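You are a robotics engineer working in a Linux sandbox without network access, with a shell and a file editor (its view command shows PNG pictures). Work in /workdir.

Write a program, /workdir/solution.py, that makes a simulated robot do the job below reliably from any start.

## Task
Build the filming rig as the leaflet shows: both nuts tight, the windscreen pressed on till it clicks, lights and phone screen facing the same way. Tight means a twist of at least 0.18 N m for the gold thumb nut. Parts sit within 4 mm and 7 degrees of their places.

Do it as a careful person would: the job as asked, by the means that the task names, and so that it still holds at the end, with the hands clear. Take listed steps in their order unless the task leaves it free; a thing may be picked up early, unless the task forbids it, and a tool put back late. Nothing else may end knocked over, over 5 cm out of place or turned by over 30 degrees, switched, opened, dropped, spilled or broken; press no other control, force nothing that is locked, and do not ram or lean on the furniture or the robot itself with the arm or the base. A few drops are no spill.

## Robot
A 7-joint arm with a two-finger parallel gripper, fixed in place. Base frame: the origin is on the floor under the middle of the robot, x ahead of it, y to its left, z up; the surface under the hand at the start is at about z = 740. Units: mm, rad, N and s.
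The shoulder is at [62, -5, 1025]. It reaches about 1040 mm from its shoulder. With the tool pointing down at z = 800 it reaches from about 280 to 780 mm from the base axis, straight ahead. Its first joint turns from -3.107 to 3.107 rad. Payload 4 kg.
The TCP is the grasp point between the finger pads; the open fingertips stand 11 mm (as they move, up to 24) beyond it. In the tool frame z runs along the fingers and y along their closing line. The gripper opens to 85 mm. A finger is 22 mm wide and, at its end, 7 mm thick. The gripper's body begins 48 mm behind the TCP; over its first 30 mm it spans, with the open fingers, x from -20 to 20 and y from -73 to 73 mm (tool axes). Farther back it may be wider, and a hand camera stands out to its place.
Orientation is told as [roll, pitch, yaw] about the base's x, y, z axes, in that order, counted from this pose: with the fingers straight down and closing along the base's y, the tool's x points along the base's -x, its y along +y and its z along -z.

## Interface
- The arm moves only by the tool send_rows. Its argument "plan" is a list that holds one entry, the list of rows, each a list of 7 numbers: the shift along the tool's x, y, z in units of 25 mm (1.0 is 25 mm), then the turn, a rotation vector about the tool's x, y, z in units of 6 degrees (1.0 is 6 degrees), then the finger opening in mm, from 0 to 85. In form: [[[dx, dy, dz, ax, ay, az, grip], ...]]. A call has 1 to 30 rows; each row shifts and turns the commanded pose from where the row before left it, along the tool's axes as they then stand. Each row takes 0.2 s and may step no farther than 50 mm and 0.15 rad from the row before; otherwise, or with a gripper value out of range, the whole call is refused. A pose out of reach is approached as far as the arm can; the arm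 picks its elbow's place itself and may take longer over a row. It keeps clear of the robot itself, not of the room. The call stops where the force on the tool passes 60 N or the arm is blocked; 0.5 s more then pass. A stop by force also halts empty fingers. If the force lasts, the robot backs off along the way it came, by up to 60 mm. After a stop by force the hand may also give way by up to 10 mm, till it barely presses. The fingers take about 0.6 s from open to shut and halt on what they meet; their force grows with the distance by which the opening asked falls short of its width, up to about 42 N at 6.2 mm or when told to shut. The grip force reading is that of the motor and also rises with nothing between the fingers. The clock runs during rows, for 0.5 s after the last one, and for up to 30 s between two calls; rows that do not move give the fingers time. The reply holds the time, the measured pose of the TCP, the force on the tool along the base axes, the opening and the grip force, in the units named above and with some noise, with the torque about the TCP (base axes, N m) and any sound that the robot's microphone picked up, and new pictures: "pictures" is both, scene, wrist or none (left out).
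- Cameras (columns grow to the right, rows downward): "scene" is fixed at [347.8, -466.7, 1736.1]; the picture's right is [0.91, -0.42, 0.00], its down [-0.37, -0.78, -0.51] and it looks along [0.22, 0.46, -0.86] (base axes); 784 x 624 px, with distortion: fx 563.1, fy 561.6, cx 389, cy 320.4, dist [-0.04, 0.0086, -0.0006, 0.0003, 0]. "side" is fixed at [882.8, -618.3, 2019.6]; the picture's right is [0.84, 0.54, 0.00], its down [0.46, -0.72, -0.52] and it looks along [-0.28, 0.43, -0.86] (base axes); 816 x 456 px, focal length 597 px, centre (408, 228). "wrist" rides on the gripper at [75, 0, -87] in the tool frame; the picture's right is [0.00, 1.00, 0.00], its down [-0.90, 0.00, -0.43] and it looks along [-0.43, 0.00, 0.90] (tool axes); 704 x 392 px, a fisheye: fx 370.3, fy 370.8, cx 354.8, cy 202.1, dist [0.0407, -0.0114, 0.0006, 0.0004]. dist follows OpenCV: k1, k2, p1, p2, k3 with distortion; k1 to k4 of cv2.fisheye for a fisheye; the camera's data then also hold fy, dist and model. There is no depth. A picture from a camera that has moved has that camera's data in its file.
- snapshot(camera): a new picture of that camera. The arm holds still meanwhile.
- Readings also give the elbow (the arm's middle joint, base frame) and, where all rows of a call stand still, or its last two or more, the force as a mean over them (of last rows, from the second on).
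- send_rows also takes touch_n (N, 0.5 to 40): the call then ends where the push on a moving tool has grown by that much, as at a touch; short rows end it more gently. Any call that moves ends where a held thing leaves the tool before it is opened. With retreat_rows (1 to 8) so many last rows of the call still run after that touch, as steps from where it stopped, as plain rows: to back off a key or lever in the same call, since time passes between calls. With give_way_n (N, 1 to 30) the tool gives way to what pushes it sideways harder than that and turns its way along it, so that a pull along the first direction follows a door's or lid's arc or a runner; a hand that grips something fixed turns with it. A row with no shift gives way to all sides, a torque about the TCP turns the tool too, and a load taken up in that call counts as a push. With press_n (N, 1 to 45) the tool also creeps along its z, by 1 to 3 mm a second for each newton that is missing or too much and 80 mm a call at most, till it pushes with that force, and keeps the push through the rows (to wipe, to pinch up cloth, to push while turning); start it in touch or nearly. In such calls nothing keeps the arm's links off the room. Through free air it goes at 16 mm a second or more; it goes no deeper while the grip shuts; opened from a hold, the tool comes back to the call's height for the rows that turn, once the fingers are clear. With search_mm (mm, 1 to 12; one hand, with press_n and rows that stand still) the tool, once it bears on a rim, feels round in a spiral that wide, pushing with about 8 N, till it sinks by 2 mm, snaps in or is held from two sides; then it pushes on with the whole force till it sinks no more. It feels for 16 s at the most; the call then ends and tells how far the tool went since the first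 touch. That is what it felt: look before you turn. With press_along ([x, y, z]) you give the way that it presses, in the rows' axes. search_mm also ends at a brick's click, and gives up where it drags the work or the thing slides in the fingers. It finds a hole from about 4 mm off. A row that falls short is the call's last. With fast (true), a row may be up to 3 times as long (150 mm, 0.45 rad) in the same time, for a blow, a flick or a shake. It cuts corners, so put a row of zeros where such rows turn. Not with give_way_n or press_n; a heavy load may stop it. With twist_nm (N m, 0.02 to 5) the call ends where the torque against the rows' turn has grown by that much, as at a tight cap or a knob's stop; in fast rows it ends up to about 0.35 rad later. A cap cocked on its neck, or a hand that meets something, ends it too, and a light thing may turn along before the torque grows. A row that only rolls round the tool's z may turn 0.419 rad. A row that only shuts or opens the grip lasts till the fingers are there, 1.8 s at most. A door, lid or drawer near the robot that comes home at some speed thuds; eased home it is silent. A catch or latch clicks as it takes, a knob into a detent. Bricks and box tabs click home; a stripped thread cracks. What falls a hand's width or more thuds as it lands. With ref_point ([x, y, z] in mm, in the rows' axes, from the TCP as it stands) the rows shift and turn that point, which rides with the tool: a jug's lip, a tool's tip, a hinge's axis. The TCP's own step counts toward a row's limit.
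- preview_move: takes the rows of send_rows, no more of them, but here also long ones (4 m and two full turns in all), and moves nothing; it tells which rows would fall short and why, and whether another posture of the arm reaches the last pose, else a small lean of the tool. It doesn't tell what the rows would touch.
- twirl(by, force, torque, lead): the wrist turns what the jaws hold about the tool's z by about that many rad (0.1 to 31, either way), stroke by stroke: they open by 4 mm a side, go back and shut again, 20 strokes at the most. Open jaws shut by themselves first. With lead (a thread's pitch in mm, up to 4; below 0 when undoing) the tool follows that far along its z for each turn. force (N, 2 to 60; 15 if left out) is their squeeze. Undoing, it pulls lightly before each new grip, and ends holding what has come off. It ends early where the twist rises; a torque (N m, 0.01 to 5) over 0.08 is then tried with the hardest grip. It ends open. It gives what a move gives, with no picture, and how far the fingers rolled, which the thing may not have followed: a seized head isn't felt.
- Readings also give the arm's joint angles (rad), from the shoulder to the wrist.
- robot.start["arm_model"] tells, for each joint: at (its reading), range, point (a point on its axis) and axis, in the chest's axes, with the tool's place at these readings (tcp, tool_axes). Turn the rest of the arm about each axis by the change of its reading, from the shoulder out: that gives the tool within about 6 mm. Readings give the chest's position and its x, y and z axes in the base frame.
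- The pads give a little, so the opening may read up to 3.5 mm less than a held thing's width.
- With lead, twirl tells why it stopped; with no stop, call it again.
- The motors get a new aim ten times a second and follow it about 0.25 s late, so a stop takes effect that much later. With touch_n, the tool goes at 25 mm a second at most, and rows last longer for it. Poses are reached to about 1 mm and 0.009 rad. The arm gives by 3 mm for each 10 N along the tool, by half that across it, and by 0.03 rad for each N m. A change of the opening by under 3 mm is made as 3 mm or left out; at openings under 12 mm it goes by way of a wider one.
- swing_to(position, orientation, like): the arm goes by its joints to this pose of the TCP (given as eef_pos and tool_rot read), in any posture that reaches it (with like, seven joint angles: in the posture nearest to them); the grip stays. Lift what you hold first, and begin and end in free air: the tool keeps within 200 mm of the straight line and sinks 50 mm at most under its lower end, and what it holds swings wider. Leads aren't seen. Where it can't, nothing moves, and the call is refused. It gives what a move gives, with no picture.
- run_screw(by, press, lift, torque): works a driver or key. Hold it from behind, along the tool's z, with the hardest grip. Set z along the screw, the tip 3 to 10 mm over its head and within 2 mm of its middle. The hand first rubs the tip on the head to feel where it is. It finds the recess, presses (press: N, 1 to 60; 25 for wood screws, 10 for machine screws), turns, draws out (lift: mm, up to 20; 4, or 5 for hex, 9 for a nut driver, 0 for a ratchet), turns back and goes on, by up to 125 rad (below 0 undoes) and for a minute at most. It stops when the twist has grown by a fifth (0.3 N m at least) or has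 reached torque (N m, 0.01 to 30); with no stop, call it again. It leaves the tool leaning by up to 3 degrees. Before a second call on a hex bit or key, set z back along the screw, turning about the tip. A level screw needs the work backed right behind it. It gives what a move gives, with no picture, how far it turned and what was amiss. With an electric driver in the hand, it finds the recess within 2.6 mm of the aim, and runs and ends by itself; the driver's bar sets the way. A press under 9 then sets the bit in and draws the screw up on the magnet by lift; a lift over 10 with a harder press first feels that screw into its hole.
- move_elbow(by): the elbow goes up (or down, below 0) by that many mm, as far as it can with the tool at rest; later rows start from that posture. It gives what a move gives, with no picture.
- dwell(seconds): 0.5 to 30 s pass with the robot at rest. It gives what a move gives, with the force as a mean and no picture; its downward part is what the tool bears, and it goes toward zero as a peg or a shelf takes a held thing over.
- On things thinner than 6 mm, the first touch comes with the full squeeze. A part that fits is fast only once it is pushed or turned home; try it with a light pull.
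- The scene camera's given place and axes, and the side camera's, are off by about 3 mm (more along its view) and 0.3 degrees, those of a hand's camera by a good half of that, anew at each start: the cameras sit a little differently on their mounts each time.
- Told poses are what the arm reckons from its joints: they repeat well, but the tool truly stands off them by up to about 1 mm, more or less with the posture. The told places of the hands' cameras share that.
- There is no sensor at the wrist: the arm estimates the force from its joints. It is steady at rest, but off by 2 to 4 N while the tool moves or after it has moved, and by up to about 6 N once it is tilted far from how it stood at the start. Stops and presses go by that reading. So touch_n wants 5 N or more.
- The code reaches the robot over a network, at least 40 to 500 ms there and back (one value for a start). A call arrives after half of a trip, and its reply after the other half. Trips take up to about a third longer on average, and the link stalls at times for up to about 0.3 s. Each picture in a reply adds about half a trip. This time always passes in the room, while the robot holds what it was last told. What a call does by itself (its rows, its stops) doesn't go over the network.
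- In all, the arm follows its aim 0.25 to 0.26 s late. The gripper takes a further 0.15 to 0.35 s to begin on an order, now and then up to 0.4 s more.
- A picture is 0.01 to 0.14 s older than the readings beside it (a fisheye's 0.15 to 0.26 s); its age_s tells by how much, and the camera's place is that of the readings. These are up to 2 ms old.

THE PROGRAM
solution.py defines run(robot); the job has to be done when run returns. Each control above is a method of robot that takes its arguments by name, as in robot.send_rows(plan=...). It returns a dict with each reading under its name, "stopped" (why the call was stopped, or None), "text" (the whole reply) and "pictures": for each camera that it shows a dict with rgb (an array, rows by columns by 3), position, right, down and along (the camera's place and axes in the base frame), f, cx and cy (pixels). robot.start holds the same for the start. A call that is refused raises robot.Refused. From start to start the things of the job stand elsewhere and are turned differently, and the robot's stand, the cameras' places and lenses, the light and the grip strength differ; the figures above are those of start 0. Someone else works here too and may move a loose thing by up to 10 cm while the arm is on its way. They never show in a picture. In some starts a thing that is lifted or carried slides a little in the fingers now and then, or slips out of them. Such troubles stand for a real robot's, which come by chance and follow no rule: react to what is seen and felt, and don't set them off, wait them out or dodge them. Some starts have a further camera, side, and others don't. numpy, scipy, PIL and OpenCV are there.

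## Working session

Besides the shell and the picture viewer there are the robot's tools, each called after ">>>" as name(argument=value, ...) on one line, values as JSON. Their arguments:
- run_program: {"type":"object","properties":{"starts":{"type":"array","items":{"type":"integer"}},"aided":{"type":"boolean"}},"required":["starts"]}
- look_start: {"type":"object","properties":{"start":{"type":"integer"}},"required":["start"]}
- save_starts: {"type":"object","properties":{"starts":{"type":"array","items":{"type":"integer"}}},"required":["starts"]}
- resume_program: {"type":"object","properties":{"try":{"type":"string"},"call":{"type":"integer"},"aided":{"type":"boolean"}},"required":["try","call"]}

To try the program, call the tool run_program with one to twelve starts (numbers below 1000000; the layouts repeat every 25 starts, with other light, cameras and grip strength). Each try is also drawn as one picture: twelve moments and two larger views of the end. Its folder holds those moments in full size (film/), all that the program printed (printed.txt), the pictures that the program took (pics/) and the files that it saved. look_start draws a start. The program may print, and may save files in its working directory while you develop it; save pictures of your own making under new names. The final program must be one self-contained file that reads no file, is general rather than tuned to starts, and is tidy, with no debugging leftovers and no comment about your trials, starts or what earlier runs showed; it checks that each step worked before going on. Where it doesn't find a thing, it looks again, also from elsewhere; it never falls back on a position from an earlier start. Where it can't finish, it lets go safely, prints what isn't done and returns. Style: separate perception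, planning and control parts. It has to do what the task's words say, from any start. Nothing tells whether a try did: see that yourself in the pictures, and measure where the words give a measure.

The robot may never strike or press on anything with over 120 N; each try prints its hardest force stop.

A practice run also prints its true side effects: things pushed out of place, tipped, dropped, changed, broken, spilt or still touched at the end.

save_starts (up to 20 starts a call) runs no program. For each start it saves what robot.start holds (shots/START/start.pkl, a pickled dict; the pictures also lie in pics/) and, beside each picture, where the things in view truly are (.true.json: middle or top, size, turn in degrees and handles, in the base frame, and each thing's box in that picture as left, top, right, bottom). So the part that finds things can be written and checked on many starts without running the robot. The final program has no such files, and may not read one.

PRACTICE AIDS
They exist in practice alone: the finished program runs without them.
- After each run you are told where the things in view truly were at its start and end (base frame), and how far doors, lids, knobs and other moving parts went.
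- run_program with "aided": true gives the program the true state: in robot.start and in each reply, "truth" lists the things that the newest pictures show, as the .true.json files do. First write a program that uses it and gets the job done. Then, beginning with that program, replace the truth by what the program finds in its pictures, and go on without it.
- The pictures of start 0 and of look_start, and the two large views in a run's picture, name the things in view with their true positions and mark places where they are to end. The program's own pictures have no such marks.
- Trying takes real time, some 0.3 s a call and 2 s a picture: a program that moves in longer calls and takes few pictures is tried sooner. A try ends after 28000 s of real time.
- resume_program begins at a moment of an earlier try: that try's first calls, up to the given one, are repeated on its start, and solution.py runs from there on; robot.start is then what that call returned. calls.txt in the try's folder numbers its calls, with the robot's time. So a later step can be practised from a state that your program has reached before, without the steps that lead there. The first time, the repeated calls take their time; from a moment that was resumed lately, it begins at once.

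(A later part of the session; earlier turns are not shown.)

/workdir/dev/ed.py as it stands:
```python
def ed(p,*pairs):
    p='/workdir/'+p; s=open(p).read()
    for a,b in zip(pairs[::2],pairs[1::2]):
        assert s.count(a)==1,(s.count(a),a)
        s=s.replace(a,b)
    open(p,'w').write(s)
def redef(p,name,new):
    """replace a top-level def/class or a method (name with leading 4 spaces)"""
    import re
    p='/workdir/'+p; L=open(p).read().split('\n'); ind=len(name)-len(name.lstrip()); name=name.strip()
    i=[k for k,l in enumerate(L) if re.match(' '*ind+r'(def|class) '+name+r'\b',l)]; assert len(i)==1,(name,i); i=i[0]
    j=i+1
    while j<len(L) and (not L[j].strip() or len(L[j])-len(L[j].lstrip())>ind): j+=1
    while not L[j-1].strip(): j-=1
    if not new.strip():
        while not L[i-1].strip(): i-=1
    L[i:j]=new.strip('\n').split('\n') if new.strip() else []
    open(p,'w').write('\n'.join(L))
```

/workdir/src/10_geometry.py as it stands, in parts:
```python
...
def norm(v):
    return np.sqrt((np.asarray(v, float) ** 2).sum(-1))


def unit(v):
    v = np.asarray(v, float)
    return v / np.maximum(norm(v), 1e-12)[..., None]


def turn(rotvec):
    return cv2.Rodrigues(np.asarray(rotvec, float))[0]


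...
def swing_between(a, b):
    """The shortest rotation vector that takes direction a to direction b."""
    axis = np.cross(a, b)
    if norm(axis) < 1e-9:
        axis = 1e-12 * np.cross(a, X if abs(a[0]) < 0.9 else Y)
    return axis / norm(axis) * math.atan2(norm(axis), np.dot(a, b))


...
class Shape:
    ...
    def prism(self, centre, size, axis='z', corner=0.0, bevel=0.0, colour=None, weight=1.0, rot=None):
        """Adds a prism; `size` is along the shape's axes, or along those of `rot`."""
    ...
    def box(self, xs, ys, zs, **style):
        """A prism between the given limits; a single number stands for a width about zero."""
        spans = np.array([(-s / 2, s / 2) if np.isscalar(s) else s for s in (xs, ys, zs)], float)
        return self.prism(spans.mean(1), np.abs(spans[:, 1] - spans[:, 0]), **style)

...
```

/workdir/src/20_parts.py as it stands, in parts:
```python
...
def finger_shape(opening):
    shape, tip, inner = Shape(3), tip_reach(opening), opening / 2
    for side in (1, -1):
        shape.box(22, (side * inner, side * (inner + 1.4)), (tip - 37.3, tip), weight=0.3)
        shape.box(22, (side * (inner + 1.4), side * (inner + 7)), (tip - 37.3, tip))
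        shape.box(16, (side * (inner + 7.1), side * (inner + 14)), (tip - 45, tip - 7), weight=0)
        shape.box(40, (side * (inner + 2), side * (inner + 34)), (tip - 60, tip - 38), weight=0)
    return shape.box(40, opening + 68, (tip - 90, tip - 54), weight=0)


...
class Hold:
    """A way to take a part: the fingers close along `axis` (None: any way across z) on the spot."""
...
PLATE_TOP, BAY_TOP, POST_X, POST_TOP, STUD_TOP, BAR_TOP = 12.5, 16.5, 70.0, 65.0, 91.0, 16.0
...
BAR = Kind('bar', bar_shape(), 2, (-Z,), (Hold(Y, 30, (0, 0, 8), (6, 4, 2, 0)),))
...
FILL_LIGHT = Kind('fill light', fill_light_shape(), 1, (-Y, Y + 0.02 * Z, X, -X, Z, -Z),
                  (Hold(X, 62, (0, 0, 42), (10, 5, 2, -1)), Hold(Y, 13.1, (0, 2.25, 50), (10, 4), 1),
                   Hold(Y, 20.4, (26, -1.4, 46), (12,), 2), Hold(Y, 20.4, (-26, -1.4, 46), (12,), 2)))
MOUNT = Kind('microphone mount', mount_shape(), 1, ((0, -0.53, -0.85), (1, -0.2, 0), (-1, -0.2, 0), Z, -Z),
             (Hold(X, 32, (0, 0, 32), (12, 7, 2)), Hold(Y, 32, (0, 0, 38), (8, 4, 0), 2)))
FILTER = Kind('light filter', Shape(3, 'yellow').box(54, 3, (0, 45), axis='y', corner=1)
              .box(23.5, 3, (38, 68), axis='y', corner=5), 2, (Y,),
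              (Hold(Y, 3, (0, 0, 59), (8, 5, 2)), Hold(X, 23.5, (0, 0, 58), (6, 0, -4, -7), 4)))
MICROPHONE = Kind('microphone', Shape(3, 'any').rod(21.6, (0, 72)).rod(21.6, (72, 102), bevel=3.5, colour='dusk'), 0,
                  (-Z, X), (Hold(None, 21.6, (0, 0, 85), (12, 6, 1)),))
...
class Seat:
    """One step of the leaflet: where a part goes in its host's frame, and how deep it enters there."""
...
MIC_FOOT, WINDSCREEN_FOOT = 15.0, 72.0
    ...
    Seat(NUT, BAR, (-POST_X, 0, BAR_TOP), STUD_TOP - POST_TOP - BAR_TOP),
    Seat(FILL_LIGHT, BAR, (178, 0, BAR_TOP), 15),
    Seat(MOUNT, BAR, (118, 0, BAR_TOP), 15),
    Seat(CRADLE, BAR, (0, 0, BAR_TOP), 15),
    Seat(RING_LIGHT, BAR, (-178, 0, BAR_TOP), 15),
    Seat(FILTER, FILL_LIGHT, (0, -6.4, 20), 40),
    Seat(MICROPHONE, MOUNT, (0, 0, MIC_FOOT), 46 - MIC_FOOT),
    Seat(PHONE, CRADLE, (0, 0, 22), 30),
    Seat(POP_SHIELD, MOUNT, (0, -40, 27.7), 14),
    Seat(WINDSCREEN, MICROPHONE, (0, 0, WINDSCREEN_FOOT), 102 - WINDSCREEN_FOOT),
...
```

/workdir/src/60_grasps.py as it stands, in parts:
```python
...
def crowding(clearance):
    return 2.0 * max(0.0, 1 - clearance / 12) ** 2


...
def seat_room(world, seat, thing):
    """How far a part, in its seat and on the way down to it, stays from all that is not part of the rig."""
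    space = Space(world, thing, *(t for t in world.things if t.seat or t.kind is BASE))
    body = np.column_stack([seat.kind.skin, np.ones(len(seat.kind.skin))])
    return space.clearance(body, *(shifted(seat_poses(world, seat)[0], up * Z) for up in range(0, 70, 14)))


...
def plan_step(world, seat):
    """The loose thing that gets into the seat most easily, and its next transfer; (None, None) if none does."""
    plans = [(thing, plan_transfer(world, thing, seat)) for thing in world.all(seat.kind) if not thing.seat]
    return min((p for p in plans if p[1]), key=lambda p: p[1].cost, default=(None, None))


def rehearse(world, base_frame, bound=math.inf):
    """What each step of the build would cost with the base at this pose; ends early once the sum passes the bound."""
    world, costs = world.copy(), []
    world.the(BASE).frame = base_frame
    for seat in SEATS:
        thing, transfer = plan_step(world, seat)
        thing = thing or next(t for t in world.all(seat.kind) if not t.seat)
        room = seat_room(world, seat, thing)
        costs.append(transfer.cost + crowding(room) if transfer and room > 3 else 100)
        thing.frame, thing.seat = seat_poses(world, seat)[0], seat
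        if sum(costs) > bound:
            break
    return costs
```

View /workdir/tmp/m.png

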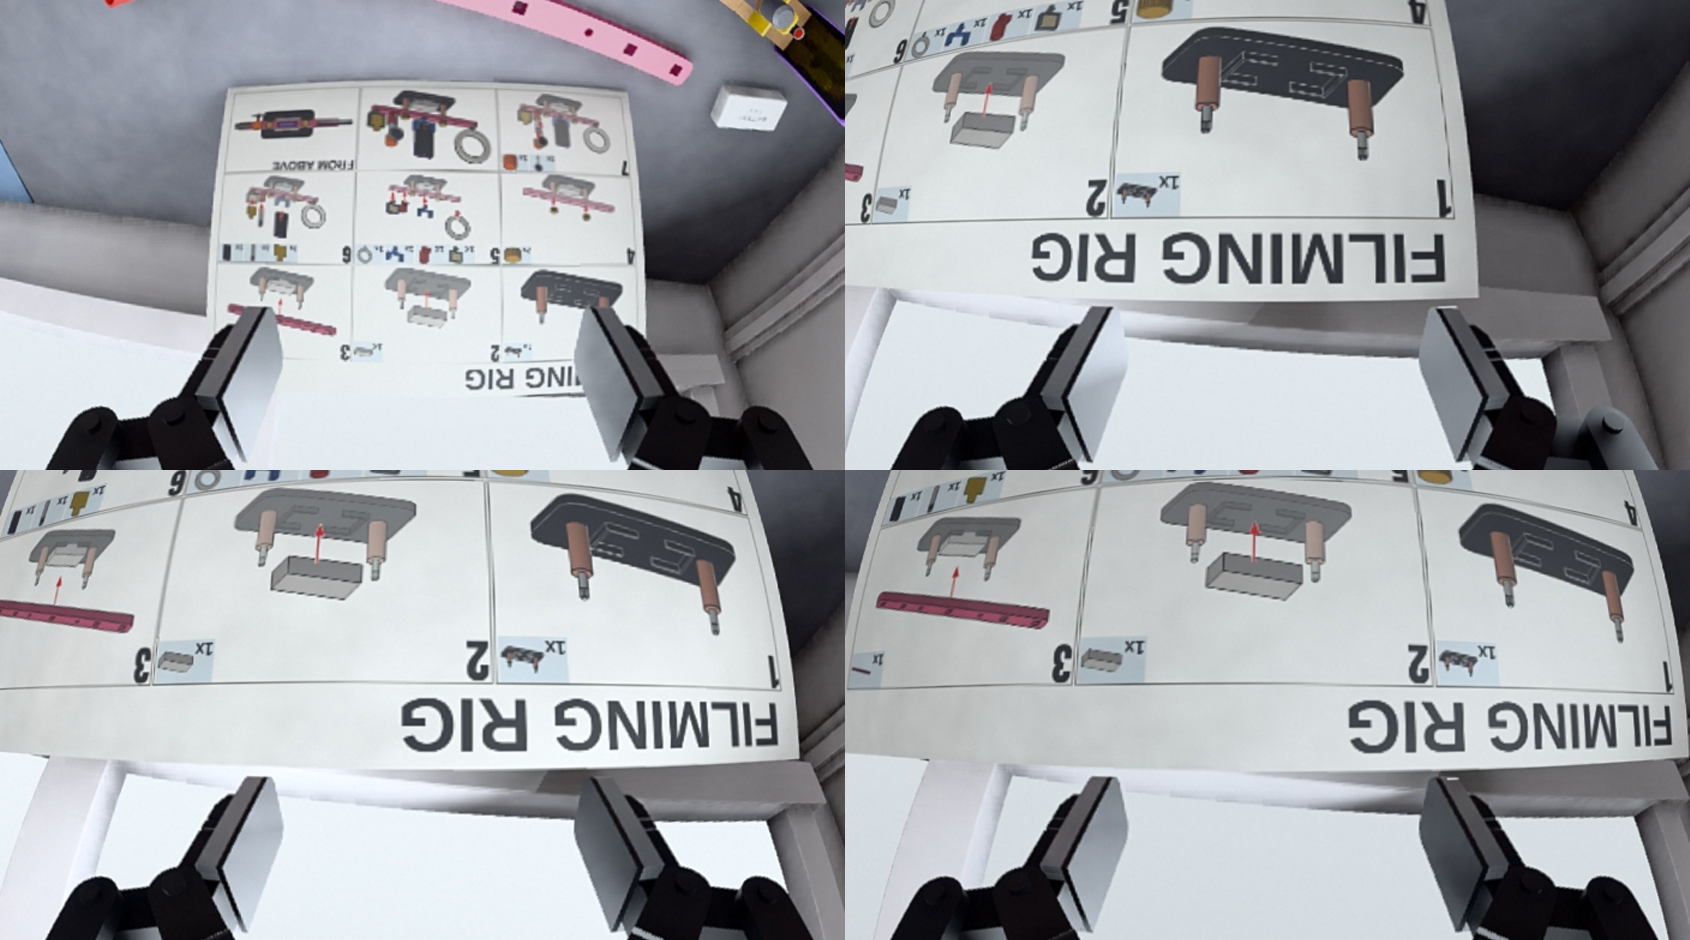

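```bash
cd /workdir; python3 - <<'E'
exec(open('/workdir/dev/ed.py').read())
ed('src/20_parts.py','''        shape.box(40, (side * (inner + 2), side * (inner + 34)), (tip - 60, tip - 38), weight=0)
    return shape.box(40, opening + 68, (tip - 90, tip - 54), weight=0)
''','''        shape.box(40, (side * (inner + 2), side * (inner + 19)), (tip - 58, tip - 38), weight=0)
        shape.box(28, (side * (inner + 17), side * (inner + 33)), (tip - 58, tip - 41), axis='x', corner=6, weight=0)
        for width, near, far in ((28, (inner + 25.5, tip - 50), (59, -65 - 0.26 * opening)),
                                 (40, (inner + 8, tip - 45), (13, -75))):
            near, far = (np.array([0, side * y, z]) for y, z in (near, far))
            shape.prism((near + far) / 2, (width, 15, norm(far - near) + 8), weight=0,
                        rot=turn(swing_between(Z, unit(near - far))))
    return shape.box(40, 136, (-95, -58), weight=0)
''','''    Seat(FILL_LIGHT, BAR, (178, 0, BAR_TOP), 15),
    Seat(MOUNT, BAR, (118, 0, BAR_TOP), 15),
''','''    Seat(MOUNT, BAR, (118, 0, BAR_TOP), 15),
    Seat(FILL_LIGHT, BAR, (178, 0, BAR_TOP), 15),
''','''    Seat(FILTER, FILL_LIGHT, (0, -6.4, 20), 40),
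    Seat(MICROPHONE, MOUNT, (0, 0, MIC_FOOT), 46 - MIC_FOOT),
''','''    Seat(MICROPHONE, MOUNT, (0, 0, MIC_FOOT), 46 - MIC_FOOT),
    Seat(FILTER, FILL_LIGHT, (0, -6.4, 20), 40),
''','''(Hold(X, 62, (0, 0, 42), (10, 5, 2, -1)), Hold(Y, 13.1, (0, 2.25, 50), (10, 4), 1),
                   Hold(Y, 20.4, (26, -1.4, 46), (12,), 2), Hold(Y, 20.4, (-26, -1.4, 46), (12,), 2)))''',
'''(Hold(X, 62, (0, 0, 54), (5, 2, -1)), Hold(X, 62, (0, 0, 42), (8, 2, -1)),
                   Hold(Y, 13.1, (0, 2.25, 50), (10, 4), 1), Hold(Y, 20.4, (26, -1.4, 48), (12,), 1.5),
                   Hold(Y, 20.4, (-26, -1.4, 48), (12,), 1.5)))''')
ed('src/60_grasps.py','''        thing, transfer = plan_step(world, seat)
        thing = thing or next(t for t in world.all(seat.kind) if not t.seat)
        room = seat_room(world, seat, thing)
        costs.append(transfer.cost + crowding(room) if transfer and room > 3 else 100)
''','''        spare = next(t for t in world.all(seat.kind) if not t.seat)
        room = seat_room(world, seat, spare)
        thing, transfer = plan_step(world, seat) if room > 3 else (None, None)
        thing = thing or spare
        costs.append(transfer.cost + crowding(room) if transfer else 100)
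''')
E
export OMP_NUM_THREADS=1 OPENBLAS_NUM_THREADS=1; seq 0 24 | timeout 570 xargs -P2 -n1 python3 dev/worlds.py > tmp/o.txt 2>&1; grep -v leaf tmp/o.txt | sort -n | sed 's/  */ /g; s/ 0\.[0-9]/ ./g'
```

```text
0 front 95 1.1 . . . 1.8 3.5 . . . 5.0 . . . 2s
0 front -85 1.1 . . . 4.6 XX . . . 4.9 . . 1.0 8s
1 front -11 . XX . 1.2 2.8 XX . . 4.8 5.6 1.0 . . 3s
1 front 169 . XX . 1.2 5.0 6.0 . XX 2.9 3.9 XX . . 6s
2 front 7 . XX . . . 2.7 . XX . 5.6 . XX . 2s
2 front -173 . XX . . . XX . . 2.0 XX . 5.8 . 3s
3 front 93 . . . . . XX . . . 5.0 1.1 . 1.0 11s
3 front -87 . . . . . XX . . . 4.7 . . 1.3 7s
4 front 0 . . . . 1.2 6.3 . XX 1.5 4.9 . XX 1.0 4s
4 front -180 . . . . 4.8 XX . . XX XX . . 1.3 3s
5 front -71 1.4 XX . . . XX . . XX 4.8 . . . 3s
5 front 109 1.4 XX . . 1.2 7.1 . XX XX 5.7 . . . 6s
6 front -57 1.6 . . 2.5 . XX . . . XX . . . 5s
6 front 123 1.6 . . 2.5 1.1 6.0 . . . 4.8 . . . 4s
7 front -45 . . 1.3 4.2 . 6.0 . . . 4.8 . . 1.5 5s
7 front 135 . . 1.3 4.2 . 6.0 . . . 4.9 . . 1.6 5s
8 front 84 . . . . 1.3 9.6 . . . 5.3 . . . 4s
8 front -96 . . . . . 2.7 . . . 4.7 . . . 2s
9 front -3 . . . 1.1 . 5.7 . . . 4.9 . . . 3s
9 front 177 . . . 1.1 . 7.7 . . . 3.9 . . . 3s
10 front -59 . . . . . 6.1 . . . 4.7 . . . 4s
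10 front 121 . . . . . 6.1 . . . 5.2 . . . 4s
11 front 0 . 1.3 . 3.8 . 4.1 . XX 1.4 5.0 1.4 5.7 . 3s
11 front -180 . 1.3 . 3.8 . XX . 1.1 2.5 4.3 . 4.2 . 3s
12 front 7 1.6 XX . . . 3.2 . XX . 4.7 . XX . 2s
12 front -173 1.6 XX . . 4.2 XX . . . XX . XX 1.3 2s
13 front -15 . . . . 1.2 XX . . . 4.9 . . 3.7 10s
13 front 165 . . . . 1.7 XX . . 1.3 4.3 . . . 8s
14 front -78 . . . 1.7 2.3 5.8 . . . 4.7 . . . 4s
14 front 102 . . . 1.6 2.2 6.0 . . . 5.5 . . . 4s
15 front 0 1.1 XX . . . XX . XX XX 4.9 . 7.4 . 4s
15 front -180 1.1 XX . . 4.3 XX . XX XX 3.9 . . . 7s
16 front -47 . XX . . . 5.8 2.9 XX . 5.0 . XX . 3s
16 front 133 . XX . . 2.1 XX 2.9 . . 5.2 . 2.8 . 2s
17 front -27 1.0 . . 6.8 XX XX 2.1 XX . 4.8 . . . 18s
17 front 153 1.0 . 1.8 5.7 XX XX 2.1 . 1.6 XX . XX . 16s
18 front -34 . . . . . XX . . . 5.4 1.2 . . 10s
18 front 146 . . . . . XX . . . 5.3 1.3 . . 10s
19 front 26 1.0 1.2 . 3.8 . 5.7 . . . 4.3 . . . 4s
19 front -154 1.0 1.2 . 3.8 . 5.6 . . . 4.5 . . . 3s
20 front 72 XX XX XX XX XX XX XX XX XX XX XX 3.5 . 0s
20 front -108 XX XX XX XX XX XX XX XX XX XX XX XX . 0s
21 front 89 . 3.0 . 1.0 . 3.1 1.7 XX . 4.9 . . . 2s
21 front -91 . 3.0 . 1.0 . XX 1.7 . . XX . . . 12s
22 front -31 . 1.3 . 1.3 . XX . . XX XX . . 2.6 3s
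22 front 149 . 1.3 . 1.3 . 5.6 . XX XX 6.5 1.1 . 3.1 5s
23 front 19 5.6 . . 7.2 . 1.3 . . . 4.9 XX . . 5s
23 front -161 5.6 . . 7.2 . . . . 4.3 XX . . . 7s
24 front 0 . XX . 5.1 . XX . . 1.6 4.8 . 1.5 . 5s
24 front -180 . XX . 5.1 . XX . XX XX 4.3 . . . 11s
```

```bash
cd /workdir; ls; ls src dev runs; wc -l src/*.py
```

```text
__pycache__
dev
pics
runs
shots
solution.py
src
start0
tmp
dev:
base.py
build.sh
crop.py
det.py
e1.py
e2.py
e3.py
e4.py
e5.py
e6.py
e7.py
ed.py
kin.py
lib.py
models.py
mont.py
worlds.py

runs:
003_start5
004_start2
005_start2
006_start9
007_start23
007_start3
008_start2
009_start25
009_start28
010_start12
010_start26
010_start27
010_start29
010_start32
010_start35
010_start41
010_start43
010_start46
010_start48

src:
00_head.py
10_geometry.py
20_parts.py
30_camera.py
40_finding.py
45_world.py
50_kinematics.py
55_space.py
60_grasps.py
70_arm.py
   11 src/00_head.py
  255 src/10_geometry.py
  233 src/20_parts.py
  243 src/30_camera.py
  212 src/40_finding.py
   72 src/45_world.py
   72 src/50_kinematics.py
  106 src/55_space.py
  211 src/60_grasps.py
   77 src/70_arm.py
 1492 total
```

```bash
cd /workdir; cat src/00_head.py src/10_geometry.py src/20_parts.py
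```

```text
"""Builds the filming rig of the leaflet."""
import functools
import itertools
import math
from dataclasses import dataclass, field, replace

import cv2
import numpy as np
from scipy.linalg import block_diag
from scipy.spatial.transform import Rotation

# =====================================================================================
# Geometry: poses (4 x 4 matrices, mm) and solid shapes
# =====================================================================================

X, Y, Z = np.eye(3)
DEG = math.pi / 180


def norm(v):
    return np.sqrt((np.asarray(v, float) ** 2).sum(-1))


def unit(v):
    v = np.asarray(v, float)
    return v / np.maximum(norm(v), 1e-12)[..., None]


def turn(rotvec):
    return cv2.Rodrigues(np.asarray(rotvec, float))[0]


def rotvec_of(rot):
    return Rotation.from_matrix(rot).as_rotvec()


def pose(pos=(0, 0, 0), rot=None):
    out = np.eye(4)
    out[:3, 3] = pos
    if rot is not None:
        out[:3, :3] = rot
    return out


def inv(frame):
    return pose(-frame[:3, :3].T @ frame[:3, 3], frame[:3, :3].T)


def apply(frame, points):
    return np.asarray(points, float) @ frame[:3, :3].T + frame[:3, 3]


def shifted(frame, by):
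    return pose(frame[:3, 3] + by, frame[:3, :3])


def turned_about(frame, rotvec, pivot):
    rot = turn(rotvec)
    return pose(pivot - rot @ pivot, rot) @ frame


def swing_between(a, b):
    """The shortest rotation vector that takes direction a to direction b."""
    axis = np.cross(a, b)
    if norm(axis) < 1e-9:
        axis = 1e-12 * np.cross(a, X if abs(a[0]) < 0.9 else Y)
    return axis / norm(axis) * math.atan2(norm(axis), np.dot(a, b))


def angle_between(a, b):
    return math.acos(np.clip((np.trace(a[:3, :3].T @ b[:3, :3]) - 1) / 2, -1, 1))


def heading(angle):
    return np.array([math.cos(angle), math.sin(angle), 0.0])


def spread(lo, hi, step):
    """The middles of equal cells, about `step` long, that fill lo..hi."""
    count = max(1, int((hi - lo) / step + 0.687))
    return lo + (np.arange(count) + 0.5) * (hi - lo) / count


def outline(half_x, half_y, corner, step):
    """Points on a rounded rectangle in the xy plane, with their outward normals."""
    points, normals = [], []
    for quarter in range(4):
        out, along = heading(quarter * math.pi / 2), heading((quarter + 1) * math.pi / 2)
        far, wide = (half_x, half_y) if quarter % 2 == 0 else (half_y, half_x)
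        if wide - corner > 0.4:
            for s in spread(corner - wide, wide - corner, step):
                points.append(out * far + along * s)
                normals.append(out)
        if corner > 0.9:
            hub = out * (far - corner) + along * (wide - corner)
            for a in spread(0, math.pi / 2, min(step / corner, 0.6)):
                normals.append(out * math.cos(a) + along * math.sin(a))
                points.append(hub + corner * normals[-1])
    return np.array(points), np.array(normals)


HALF_TURN = np.diag([-1.0, -1.0, 1.0, 1.0])
AXIS_FRAMES = {'z': np.eye(3), 'y': np.array([X, -Z, Y]).T, 'x': np.array([Y, Z, X]).T}
SLABS = np.array([X, Y, Z, unit(X + Y), unit(X - Y)])


class Solids:
    """A set of prisms with rounded rectangular sections."""

    def __init__(self, centre=(), rot=(), half=(), corner=()):
        self.centre = np.asarray(centre, float).reshape(-1, 3)
        self.rot = np.asarray(rot, float).reshape(-1, 3, 3)
        self.half = np.asarray(half, float).reshape(-1, 3)
        self.corner = np.asarray(corner, float).reshape(-1)

    def __len__(self):
        return len(self.corner)

    def __getitem__(self, which):
        return Solids(self.centre[which], self.rot[which], self.half[which], self.corner[which])

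    @staticmethod
    def union(sets):
        sets = [Solids(), *sets]
        return Solids(*(np.concatenate([getattr(s, k) for s in sets]) for k in ('centre', 'rot', 'half', 'corner')))

    def moved(self, frame):
        return Solids(apply(frame, self.centre), frame[:3, :3] @ self.rot, self.half, self.corner)

    def local(self, points):
        flat = points @ self.rot.transpose(1, 0, 2).reshape(3, -1)
        return flat.reshape(len(points), len(self), 3) - np.einsum('mi,mij->mj', self.centre, self.rot)

    def distances(self, points):
        """Signed distance of each point (rows) from each prism (columns)."""
        q = np.abs(self.local(points)) - self.half
        a, b = q[..., 0] + self.corner, q[..., 1] + self.corner
        flat = np.hypot(np.maximum(a, 0), np.maximum(b, 0)) + np.minimum(np.maximum(a, b), 0) - self.corner
        return np.hypot(np.maximum(flat, 0), np.maximum(q[..., 2], 0)) + np.minimum(np.maximum(flat, q[..., 2]), 0)

    def near(self, point, radius):
        return self[self.distances(np.asarray(point, float)[None])[0] < radius]

    def crossed(self, eye, points):
        """Whether the line from the eye to each point (rows) passes through each prism (columns)."""
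        diagonal = (self.half[:, 0] + self.half[:, 1] - 2 * self.corner) / math.sqrt(2) + self.corner
        limit = np.column_stack([self.half, diagonal, diagonal]).astype(np.float32)
        start = (self.local(eye[None]) @ SLABS.T).astype(np.float32)
        way = (self.local(points) @ SLABS.T).astype(np.float32) - start
        way[np.abs(way) < 1e-6] = 1e-6
        middle, reach = -start / way, limit / np.abs(way)
        return np.maximum((middle - reach).max(2), 0) < np.minimum((middle + reach).min(2), 1)


class Shape:
    """A rigid thing: prisms for collisions and shadowing, and the lines that a camera sees on it."""

    def __init__(self, step, colour='any'):
        self.step, self.colour = step, colour
        self.solids = Solids()
        self.colours = []
        self.lines = np.zeros((0, 12))     # point, two face normals, bevel, weight, prism
        self.barrels = np.zeros((0, 9))    # point on the axis, axis, radius, weight, prism

    def prism(self, centre, size, axis='z', corner=0.0, bevel=0.0, colour=None, weight=1.0, rot=None):
        """Adds a prism; `size` is along the shape's axes, or along those of `rot`."""
        half = np.abs(AXIS_FRAMES[axis].T @ np.asarray(size, float)) / 2
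        frame = pose(centre, AXIS_FRAMES[axis] if rot is None else rot @ AXIS_FRAMES[axis])
        index = len(self.solids)
        self.solids = Solids.union([self.solids, Solids(centre, frame[:3, :3], half, corner)])
        self.colours.append(colour or self.colour)
        if not weight:
            return self
        points, normals = outline(half[0], half[1], corner, self.step)
        for side in (1, -1):
            self._lines(frame, points + side * half[2] * Z, normals, side * Z, bevel, weight, index)
        along = spread(bevel - half[2], half[2] - bevel, self.step)[:, None] * Z
        if corner >= half[:2].max() - 1e-6:
            self._barrels(frame, along, corner, weight, index)
        else:
            for sx, sy in itertools.product((1, -1), repeat=2):
                self._lines(frame, along + half * (sx, sy, 0), sx * X, sy * Y, max(corner, bevel), weight, index)
        return self

    def box(self, xs, ys, zs, **style):
        """A prism between the given limits; a single number stands for a width about zero."""
        spans = np.array([(-s / 2, s / 2) if np.isscalar(s) else s for s in (xs, ys, zs)], float)
        return self.prism(spans.mean(1), np.abs(spans[:, 1] - spans[:, 0]), **style)

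    def rod(self, diameter, zs, x=0.0, y=0.0, **style):
        size = (diameter, diameter, zs[1] - zs[0])
        return self.prism((x, y, (zs[0] + zs[1]) / 2), size, corner=diameter / 2, **style)

    def mouth(self, centre, width, corner=0.0, facing=Z, depth=None, bevel=0.0, weight=1.0):
        """The rim of a hole in a face."""
        points, normals = outline(width / 2, (depth or width) / 2, corner, min(self.step, width / 4))
        self._lines(pose(centre, turn(swing_between(Z, facing))), points, -normals, Z, bevel, weight, -1)
        return self

    def hoop(self, centre, outer, inner, thickness, bevel, colour):
        """A ring about the y axis."""
        frame, middle = pose(centre, AXIS_FRAMES['y']), (outer + inner) / 4
        for a in spread(0, 2 * math.pi, math.pi / 8):
            rot = turn(a * Y)
            size = ((outer - inner) / 2 - 3, thickness - 1, 0.42 * middle)
            self.prism(centre + rot @ X * (middle - 0.3), size, corner=2, colour=colour, weight=0, rot=rot)
        for (radius, out), side in itertools.product(((outer / 2, 1), (inner / 2, -1)), (1, -1)):
            points, normals = outline(radius, radius, radius, self.step)
            self._lines(frame, points + side * thickness / 2 * Z, out * normals, side * Z, bevel, 1, -1)
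        return self

    def _lines(self, frame, points, first, second, bevel, weight, index):
        normals = [np.broadcast_to(n @ frame[:3, :3].T, points.shape) for n in (first, second)]
        rest = np.tile((bevel, weight, index), (len(points), 1))
        self.lines = np.vstack([self.lines, np.hstack([apply(frame, points), *normals, rest])])

    def _barrels(self, frame, points, radius, weight, index):
        rest = np.tile((*frame[:3, 2], radius, weight, index), (len(points), 1))
        self.barrels = np.vstack([self.barrels, np.hstack([apply(frame, points), rest])])

    def all_contours(self, eye):
        """Each line sample as seen from the eye: point, direction, outward normal, weight (0: averted), prism."""
        point, first, second = self.lines[:, 0:3], self.lines[:, 3:6], self.lines[:, 6:9]
        bevel, weight, prism = self.lines[:, 9:].T
        hub = point - bevel[:, None] * (first + second)
        sight = unit(eye - point)
        a, b = (sight * first).sum(1), (sight * second).sum(1)
        crease = (a > 0) & (b > 0)
        out = unit(np.where(crease[:, None], first + second, first * np.abs(b)[:, None] + second * np.abs(a)[:, None]))
        weight = weight * ((a > 0) | (b > 0)) * np.where(crease, np.clip(1 - bevel / 2.5, 0, 1), 1)
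        axis, radius = self.barrels[:, 3:6], self.barrels[:, 6:7]
        sight = eye - self.barrels[:, :3]
        sight = sight - (sight * axis).sum(1)[:, None] * axis
        lean = np.minimum(radius / np.maximum(norm(sight), 1e-6)[:, None], 1)
        across = np.cross(axis, unit(sight)) * np.sqrt(1 - lean ** 2)
        flanks = [unit(sight) * lean + side * across for side in (1, -1)]
        flank_weight = self.barrels[:, 7] * (lean[:, 0] < 0.6)
        return (np.vstack([hub + bevel[:, None] * out] + [self.barrels[:, :3] + radius * f for f in flanks]),
                np.vstack([np.cross(first, second), axis, axis]), np.vstack([out] + flanks),
                np.concatenate([weight, flank_weight, flank_weight]),
                np.concatenate([prism, self.barrels[:, 8], self.barrels[:, 8]]).astype(int))

    def contours(self, eye):
        """The line samples that the eye sees: points, directions, outward normals, weights and their numbers."""
        point, along, out, weight, prism = self.all_contours(eye)
        keep = np.flatnonzero(weight > 0)
        hit = self.solids.crossed(eye, point[keep] + 0.35 * out[keep])
        keep = keep[~(hit & (np.arange(len(self.solids)) != prism[keep, None])).any(1)]
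        return point[keep], along[keep], out[keep], weight[keep], keep

    def skin(self, step):
        """Points all over the outer surface, with normals and the prism that each lies on."""
        found = []
        for i, (centre, rot, half, corner) in enumerate(
                zip(self.solids.centre, self.solids.rot, self.solids.half, self.solids.corner)):
            rim, normals = outline(half[0], half[1], corner, step)
            levels = np.linspace(-half[2], half[2], 2 + int(2 * half[2] / step))
            lid = np.array([(x, y, 0) for x in spread(-half[0], half[0], step) for y in spread(-half[1], half[1], step)])
            lid = lid[norm(np.maximum(np.abs(lid[:, :2]) - half[:2] + corner, 0)) <= corner]
            patches = [(rim + z * Z, normals) for z in levels]
            patches += [(lid + s * half[2] * Z, np.tile(s * Z, (len(lid), 1))) for s in (1, -1)]
            found += [np.column_stack([p @ rot.T + centre, n @ rot.T, np.full(len(p), i)]) for p, n in patches]
        found = np.vstack(found)
        found = found[self.solids.distances(found[:, :3] + 0.3 * found[:, 3:6]).min(1) > 0]
        return found[:, :3], found[:, 3:6], found[:, 6].astype(int)


# =====================================================================================
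# What is known beforehand: the hand, the parts and the leaflet's plan
# =====================================================================================

TABLE_Z = 740.0
SHOULDER = np.array([60.0, 0.0, 1025.0])
CAMERA_MOUNT = pose((75, 0, -87), turn(-0.4446 * Y) @ turn(math.pi / 2 * Z))
WIDEST = 85.0
PIXEL_MIDDLE = 0.5


def tip_reach(opening):
    """How far the fingertips stand beyond the TCP."""
    return math.sqrt(54.02 ** 2 - (opening / 2 - 6.82) ** 2) - 29.46


def finger_shape(opening):
    shape, tip, inner = Shape(3), tip_reach(opening), opening / 2
    for side in (1, -1):
        shape.box(22, (side * inner, side * (inner + 1.4)), (tip - 37.3, tip), weight=0.3)
        shape.box(22, (side * (inner + 1.4), side * (inner + 7)), (tip - 37.3, tip))
        shape.box(16, (side * (inner + 7.1), side * (inner + 14)), (tip - 45, tip - 7), weight=0)
        shape.box(40, (side * (inner + 2), side * (inner + 19)), (tip - 58, tip - 38), weight=0)
        shape.box(28, (side * (inner + 17), side * (inner + 33)), (tip - 58, tip - 41), axis='x', corner=6, weight=0)
        for width, near, far in ((28, (inner + 25.5, tip - 50), (59, -65 - 0.26 * opening)),
                                 (40, (inner + 8, tip - 45), (13, -75))):
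            near, far = (np.array([0, side * y, z]) for y, z in (near, far))
            shape.prism((near + far) / 2, (width, 15, norm(far - near) + 8), weight=0,
                        rot=turn(swing_between(Z, unit(near - far))))
    return shape.box(40, 136, (-95, -58), weight=0)


def wrist_shape():
    """The hand behind the fingers, with its camera."""
    shape = Shape(20).box(42, 88, (-95, -48), weight=0).rod(80, (-170, -95), weight=0).rod(100, (-350, -170), weight=0)
    shape.box((66, 100), 34, (-116, -81), weight=0).box((30, 70), 34, (-122, -92), weight=0)
    return shape.box((30, 82), 92, (-162, -132), weight=0).box((-58, -30), 36, (-122, -78), weight=0)


@dataclass
class Hold:
    """A way to take a part: the fingers close along `axis` (None: any way across z) on the spot."""
    axis: np.ndarray
    width: float
    spot: tuple
    depths: tuple          # how far the fingertips may go beyond the spot, best first
    cost: float = 0.0


@dataclass(eq=False)
class Kind:
    """A sort of thing. Its frame has z up and the front toward -y when it sits in the rig."""
    name: str
    shape: Shape
    turns: int = 1                                   # it looks the same so many times in a turn about z; 0: round
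    downs: tuple = (-Z,)                             # its directions that may point down when it lies on the table
    holds: tuple = ()
    faces: dict = field(default_factory=dict)        # colours of the front (-1) and back (1), if they differ

    def __post_init__(self):
        corners = self.shape.skin(25)[0]
        self.middle, self.size = (corners.max(0) + corners.min(0)) / 2, np.ptp(corners, axis=0)
        self.radius = norm(corners - self.middle).max()
        self.skin, self.normals, prisms = self.shape.skin(max(4.0, self.radius / 14))
        self.paint = np.array([self.shape.colours[i] for i in prisms], dtype='U8')
        for side, colour in self.faces.items():
            self.paint[self.normals[:, 1] * side > 0.95] = colour

    def resting(self, down, place=(0, 0), yaw=0.0):
        """Its pose when it lies on the table with its middle over the place."""
        rot = turn(yaw * Z) @ turn(swing_between(unit(down), -Z))
        x, y, _ = rot @ self.middle
        return pose((place[0] - x, place[1] - y, TABLE_Z - (self.skin @ rot[2]).min()), rot)


@dataclass(eq=False)
class Thing:
    kind: Kind
    frame: np.ndarray
    seat: object = None    # set once it is part of the rig

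    @property
    def middle(self):
        return apply(self.frame, self.kind.middle)

    @property
    def solids(self):
        return self.kind.shape.solids.moved(self.frame)


def pegged(colour, neck_top):
    shape = Shape(3, colour).box(12, 12, (-15, 1), bevel=1).box(20, 20, (0, 3.7), bevel=0.5)
    return shape.rod(12, (3.7, neck_top))


def base_shape():
    shape = Shape(5, 'grey').box(200, 110, (0, PLATE_TOP), corner=20, bevel=1)
    for side in (1, -1):
        shape.rod(20, (PLATE_TOP, POST_TOP), x=side * POST_X, bevel=0.5, colour='copper', weight=2)
        shape.rod(7.7, (POST_TOP, STUD_TOP), x=side * POST_X, bevel=1)
        shape.box((side * 46, side * 49), 54, (PLATE_TOP, BAY_TOP))
        for flank in (1, -1):
            shape.box((side * 16, side * 49), (flank * 24, flank * 27), (PLATE_TOP, BAY_TOP))
    return shape


def bar_shape():
    shape = Shape(6, 'pink').box(390, 30, (0, BAR_TOP), corner=8.4, bevel=0.5)
    for x in (0, 118, -118, 178, -178):
        shape.mouth((x, 0, BAR_TOP), 12.1)
    for x in (POST_X, -POST_X):
        shape.mouth((x, 0, BAR_TOP), 8.4, 4.2)
    return shape


def cradle_shape():
    shape = pegged('blue', 18).box(77, 18, (18, 22), bevel=0.3)
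    for side in (1, -1):
        shape.box((side * 34.5, side * 38.5), 18, (18, 52), bevel=0.3)
        for flank in (1, -1):
            shape.box((side * 22.5, side * 38.5), (flank * 4.9, flank * 9), (18, 48), weight=0.5)
            shape.box((side * 22.5, side * 38.5), (flank * 7.4, flank * 9), (48, 52), weight=0.7)
    return shape


def fill_light_shape():
    shape = pegged('grey', 16).box(62, (-4.3, 8.8), (16, 66), bevel=1).box(62, (-11.6, -4.3), (16, 20), bevel=0.3)
    for side in (1, -1):
        shape.box((side * 22.5, side * 31), (-11.6, -8.8), (16, 60))
        shape.box((side * 27.5, side * 31), (-11.6, -4.3), (16, 60), weight=0.5)
    return shape.mouth((0, -4.4, 42), 51, 0, -Y, depth=39)


def mount_shape():
    shape = pegged('red', 11.6).rod(32, (11.6, 46), bevel=0.3).mouth((0, 0, 46), 26.5, 13.25)
    shape.box(10, (-32.5, -14), (12, 19.5), bevel=0.3).box(15, (-47.5, -32.5), (12, 27.7), bevel=0.3)
    return shape.mouth((0, -40, 27.7), 6.4)


def pop_shield_shape():
    shape = Shape(3, 'dark').box(6, 6, (-14, 1), bevel=0.5).box(12, 12, (0, 2.5), bevel=0.3).rod(5.3, (2.5, 50))
    shape.prism((0, 0, 76), (54, 6, 54), 'y', 27, 1)
    for side in (1, -1):
        shape.mouth((0, 3 * side, 76), 45.8, 22.9, side * Y, weight=0.4)
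    return shape


def peg_block_shape():
    shape = Shape(6, 'wood').box(310, 60, (0, 22), corner=5, bevel=0.5)
    for x in (-50, 8, 70):
        shape.mouth((x, 0, 22), 12.4)
    return shape


def leaflet_shape():
    lean = turn(-35 * DEG * X)
    shape = Shape(12).box(420, (-96, -95), (0, 1)).box(416, (-90, 96), (0, 1), weight=0)
    for side in (1, -1):
        shape.prism((side * 209.5, -37.5, 82), (1, 1, 200), rot=lean)
    shape.prism((0, 0, 133.5), (416, 1, 320), rot=lean, weight=0)
    return shape.prism((0, -75.5, 27.6), (414, 3, 58), rot=lean, colour='paper', weight=0)


PLATE_TOP, BAY_TOP, POST_X, POST_TOP, STUD_TOP, BAR_TOP = 12.5, 16.5, 70.0, 65.0, 91.0, 16.0

TABLE = Kind('table', Shape(25, 'grey').box(1200, 800, (0, 0.2)), 2)
LEAFLET = Kind('leaflet', leaflet_shape())
PEG_BLOCK = Kind('peg block', peg_block_shape())
SLOTTED_BLOCK = Kind('slotted block', Shape(5, 'wood').box(162, 52, (0, 24), bevel=0.5), 2)
BASE = Kind('base', base_shape(), 2)
BATTERY = Kind('battery', Shape(4, 'white').box(90, 46, (0, 24), corner=4.5, bevel=4), 2, (-Z, Y),
               (Hold(Y, 46, (0, 0, 13), (7, 3, 0)), Hold(Z, 24, (0, 0, 12), (10, 4), 3)))
BAR = Kind('bar', bar_shape(), 2, (-Z,), (Hold(Y, 30, (0, 0, 8), (6, 4, 2, 0)),))
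NUT = Kind('thumb nut', Shape(2.5, 'gold').rod(28, (0, 15), bevel=1.5).mouth((0, 0, 0), 9, 4.5, -Z), 0, (-Z, Z, X),
           (Hold(None, 28, (0, 0, 8), (5.5, 3.5, 1.5, -1.5)),))
RING_LIGHT = Kind('ring light', pegged('dark', 17).hoop(81 * Z, 130, 86, 18.4, 4.3, 'grey'), 1, (Y, -Y),
                  (Hold(Y, 18.4, (0, 0, 135), (14,)), Hold(X, 22, (54, 0, 81), (8, 3, -1), 3),
                   Hold(X, 22, (-54, 0, 81), (8, 3, -1), 3)), {-1: 'white', 1: 'dark'})
CRADLE = Kind('phone cradle', cradle_shape(), 2, (-Z, Y + 0.02 * Z, Z, X, X - Z),
              (Hold(X, 77, (0, 0, 37), (12, 6, 2, -1)), Hold(Y, 18, (30, 0, 38), (10, 4), 2),
               Hold(Y, 18, (-30, 0, 38), (10, 4), 2)))
FILL_LIGHT = Kind('fill light', fill_light_shape(), 1, (-Y, Y + 0.02 * Z, X, -X, Z, -Z),
                  (Hold(X, 62, (0, 0, 54), (5, 2, -1)), Hold(X, 62, (0, 0, 42), (8, 2, -1)),
                   Hold(Y, 13.1, (0, 2.25, 50), (10, 4), 1), Hold(Y, 20.4, (26, -1.4, 48), (12,), 1.5),
                   Hold(Y, 20.4, (-26, -1.4, 48), (12,), 1.5)))
MOUNT = Kind('microphone mount', mount_shape(), 1, ((0, -0.53, -0.85), (1, -0.2, 0), (-1, -0.2, 0), Z, -Z),
             (Hold(X, 32, (0, 0, 32), (12, 7, 2)), Hold(Y, 32, (0, 0, 38), (8, 4, 0), 2)))
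FILTER = Kind('light filter', Shape(3, 'yellow').box(54, 3, (0, 45), axis='y', corner=1)
              .box(23.5, 3, (38, 68), axis='y', corner=5), 2, (Y,),
              (Hold(Y, 3, (0, 0, 59), (8, 5, 2)), Hold(X, 23.5, (0, 0, 58), (6, 0, -4, -7), 4)))
MICROPHONE = Kind('microphone', Shape(3, 'any').rod(21.6, (0, 72)).rod(21.6, (72, 102), bevel=3.5, colour='dusk'), 0,
                  (-Z, X), (Hold(None, 21.6, (0, 0, 85), (12, 6, 1)),))
PHONE = Kind('phone', Shape(4, 'purple').box(68, 9, (0, 136), axis='y', corner=9, bevel=2)
             .mouth((0, -4.5, 68), 62.4, 6, -Y, depth=127), 1, (Y, -Y),
             (Hold(X, 68, (0, 0, 116), (14,)), Hold(Y, 9, (0, 0, 118), (14,), 0.5),
              Hold(X, 68, (0, 0, 80), (2, -1, -4), 3)), {-1: 'screen'})
POP_SHIELD = Kind('pop shield', pop_shield_shape(), 2, (Y + 0.03 * Z,),
                  (Hold(Y, 6, (0, 0, 88), (12, 6)), Hold(X, 54, (0, 0, 76), (8, 1, -2, -5.5), 3)))
WINDSCREEN = Kind('windscreen', Shape(3, 'orange').rod(40, (0, 40), bevel=6).mouth((0, 0, 0), 22, 11, -Z), 0,
                  (-Z, Z, X), (Hold(None, 40, (0, 0, 24), (12, 8, 3)),))

# Where the blocks keep parts: the part, the block, and the place in the block's frame.
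STORES = [(kind, PEG_BLOCK, (x, 0, 22)) for kind in (RING_LIGHT, POP_SHIELD) for x in (135, -135)]
STORES += [(kind, SLOTTED_BLOCK, (side * x, 0, 6))
           for kind, x in ((PHONE, 61), (FILTER, -9), (MICROPHONE, -55)) for side in (1, -1)]


@dataclass(eq=False)
class Seat:
    """One step of the leaflet: where a part goes in its host's frame, and how deep it enters there."""
    kind: Kind
    host: Kind
    place: tuple
    entry: float


MIC_FOOT, WINDSCREEN_FOOT = 15.0, 72.0
SEATS = [
    Seat(BATTERY, BASE, (0, 0, PLATE_TOP), BAY_TOP - PLATE_TOP),
    Seat(BAR, BASE, (0, 0, POST_TOP), STUD_TOP - POST_TOP),
    Seat(NUT, BAR, (POST_X, 0, BAR_TOP), STUD_TOP - POST_TOP - BAR_TOP),
    Seat(NUT, BAR, (-POST_X, 0, BAR_TOP), STUD_TOP - POST_TOP - BAR_TOP),
    Seat(MOUNT, BAR, (118, 0, BAR_TOP), 15),
    Seat(FILL_LIGHT, BAR, (178, 0, BAR_TOP), 15),
    Seat(CRADLE, BAR, (0, 0, BAR_TOP), 15),
    Seat(RING_LIGHT, BAR, (-178, 0, BAR_TOP), 15),
    Seat(MICROPHONE, MOUNT, (0, 0, MIC_FOOT), 46 - MIC_FOOT),
    Seat(FILTER, FILL_LIGHT, (0, -6.4, 20), 40),
    Seat(PHONE, CRADLE, (0, 0, 22), 30),
    Seat(POP_SHIELD, MOUNT, (0, -40, 27.7), 14),
    Seat(WINDSCREEN, MICROPHONE, (0, 0, WINDSCREEN_FOOT), 102 - WINDSCREEN_FOOT),
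]
```

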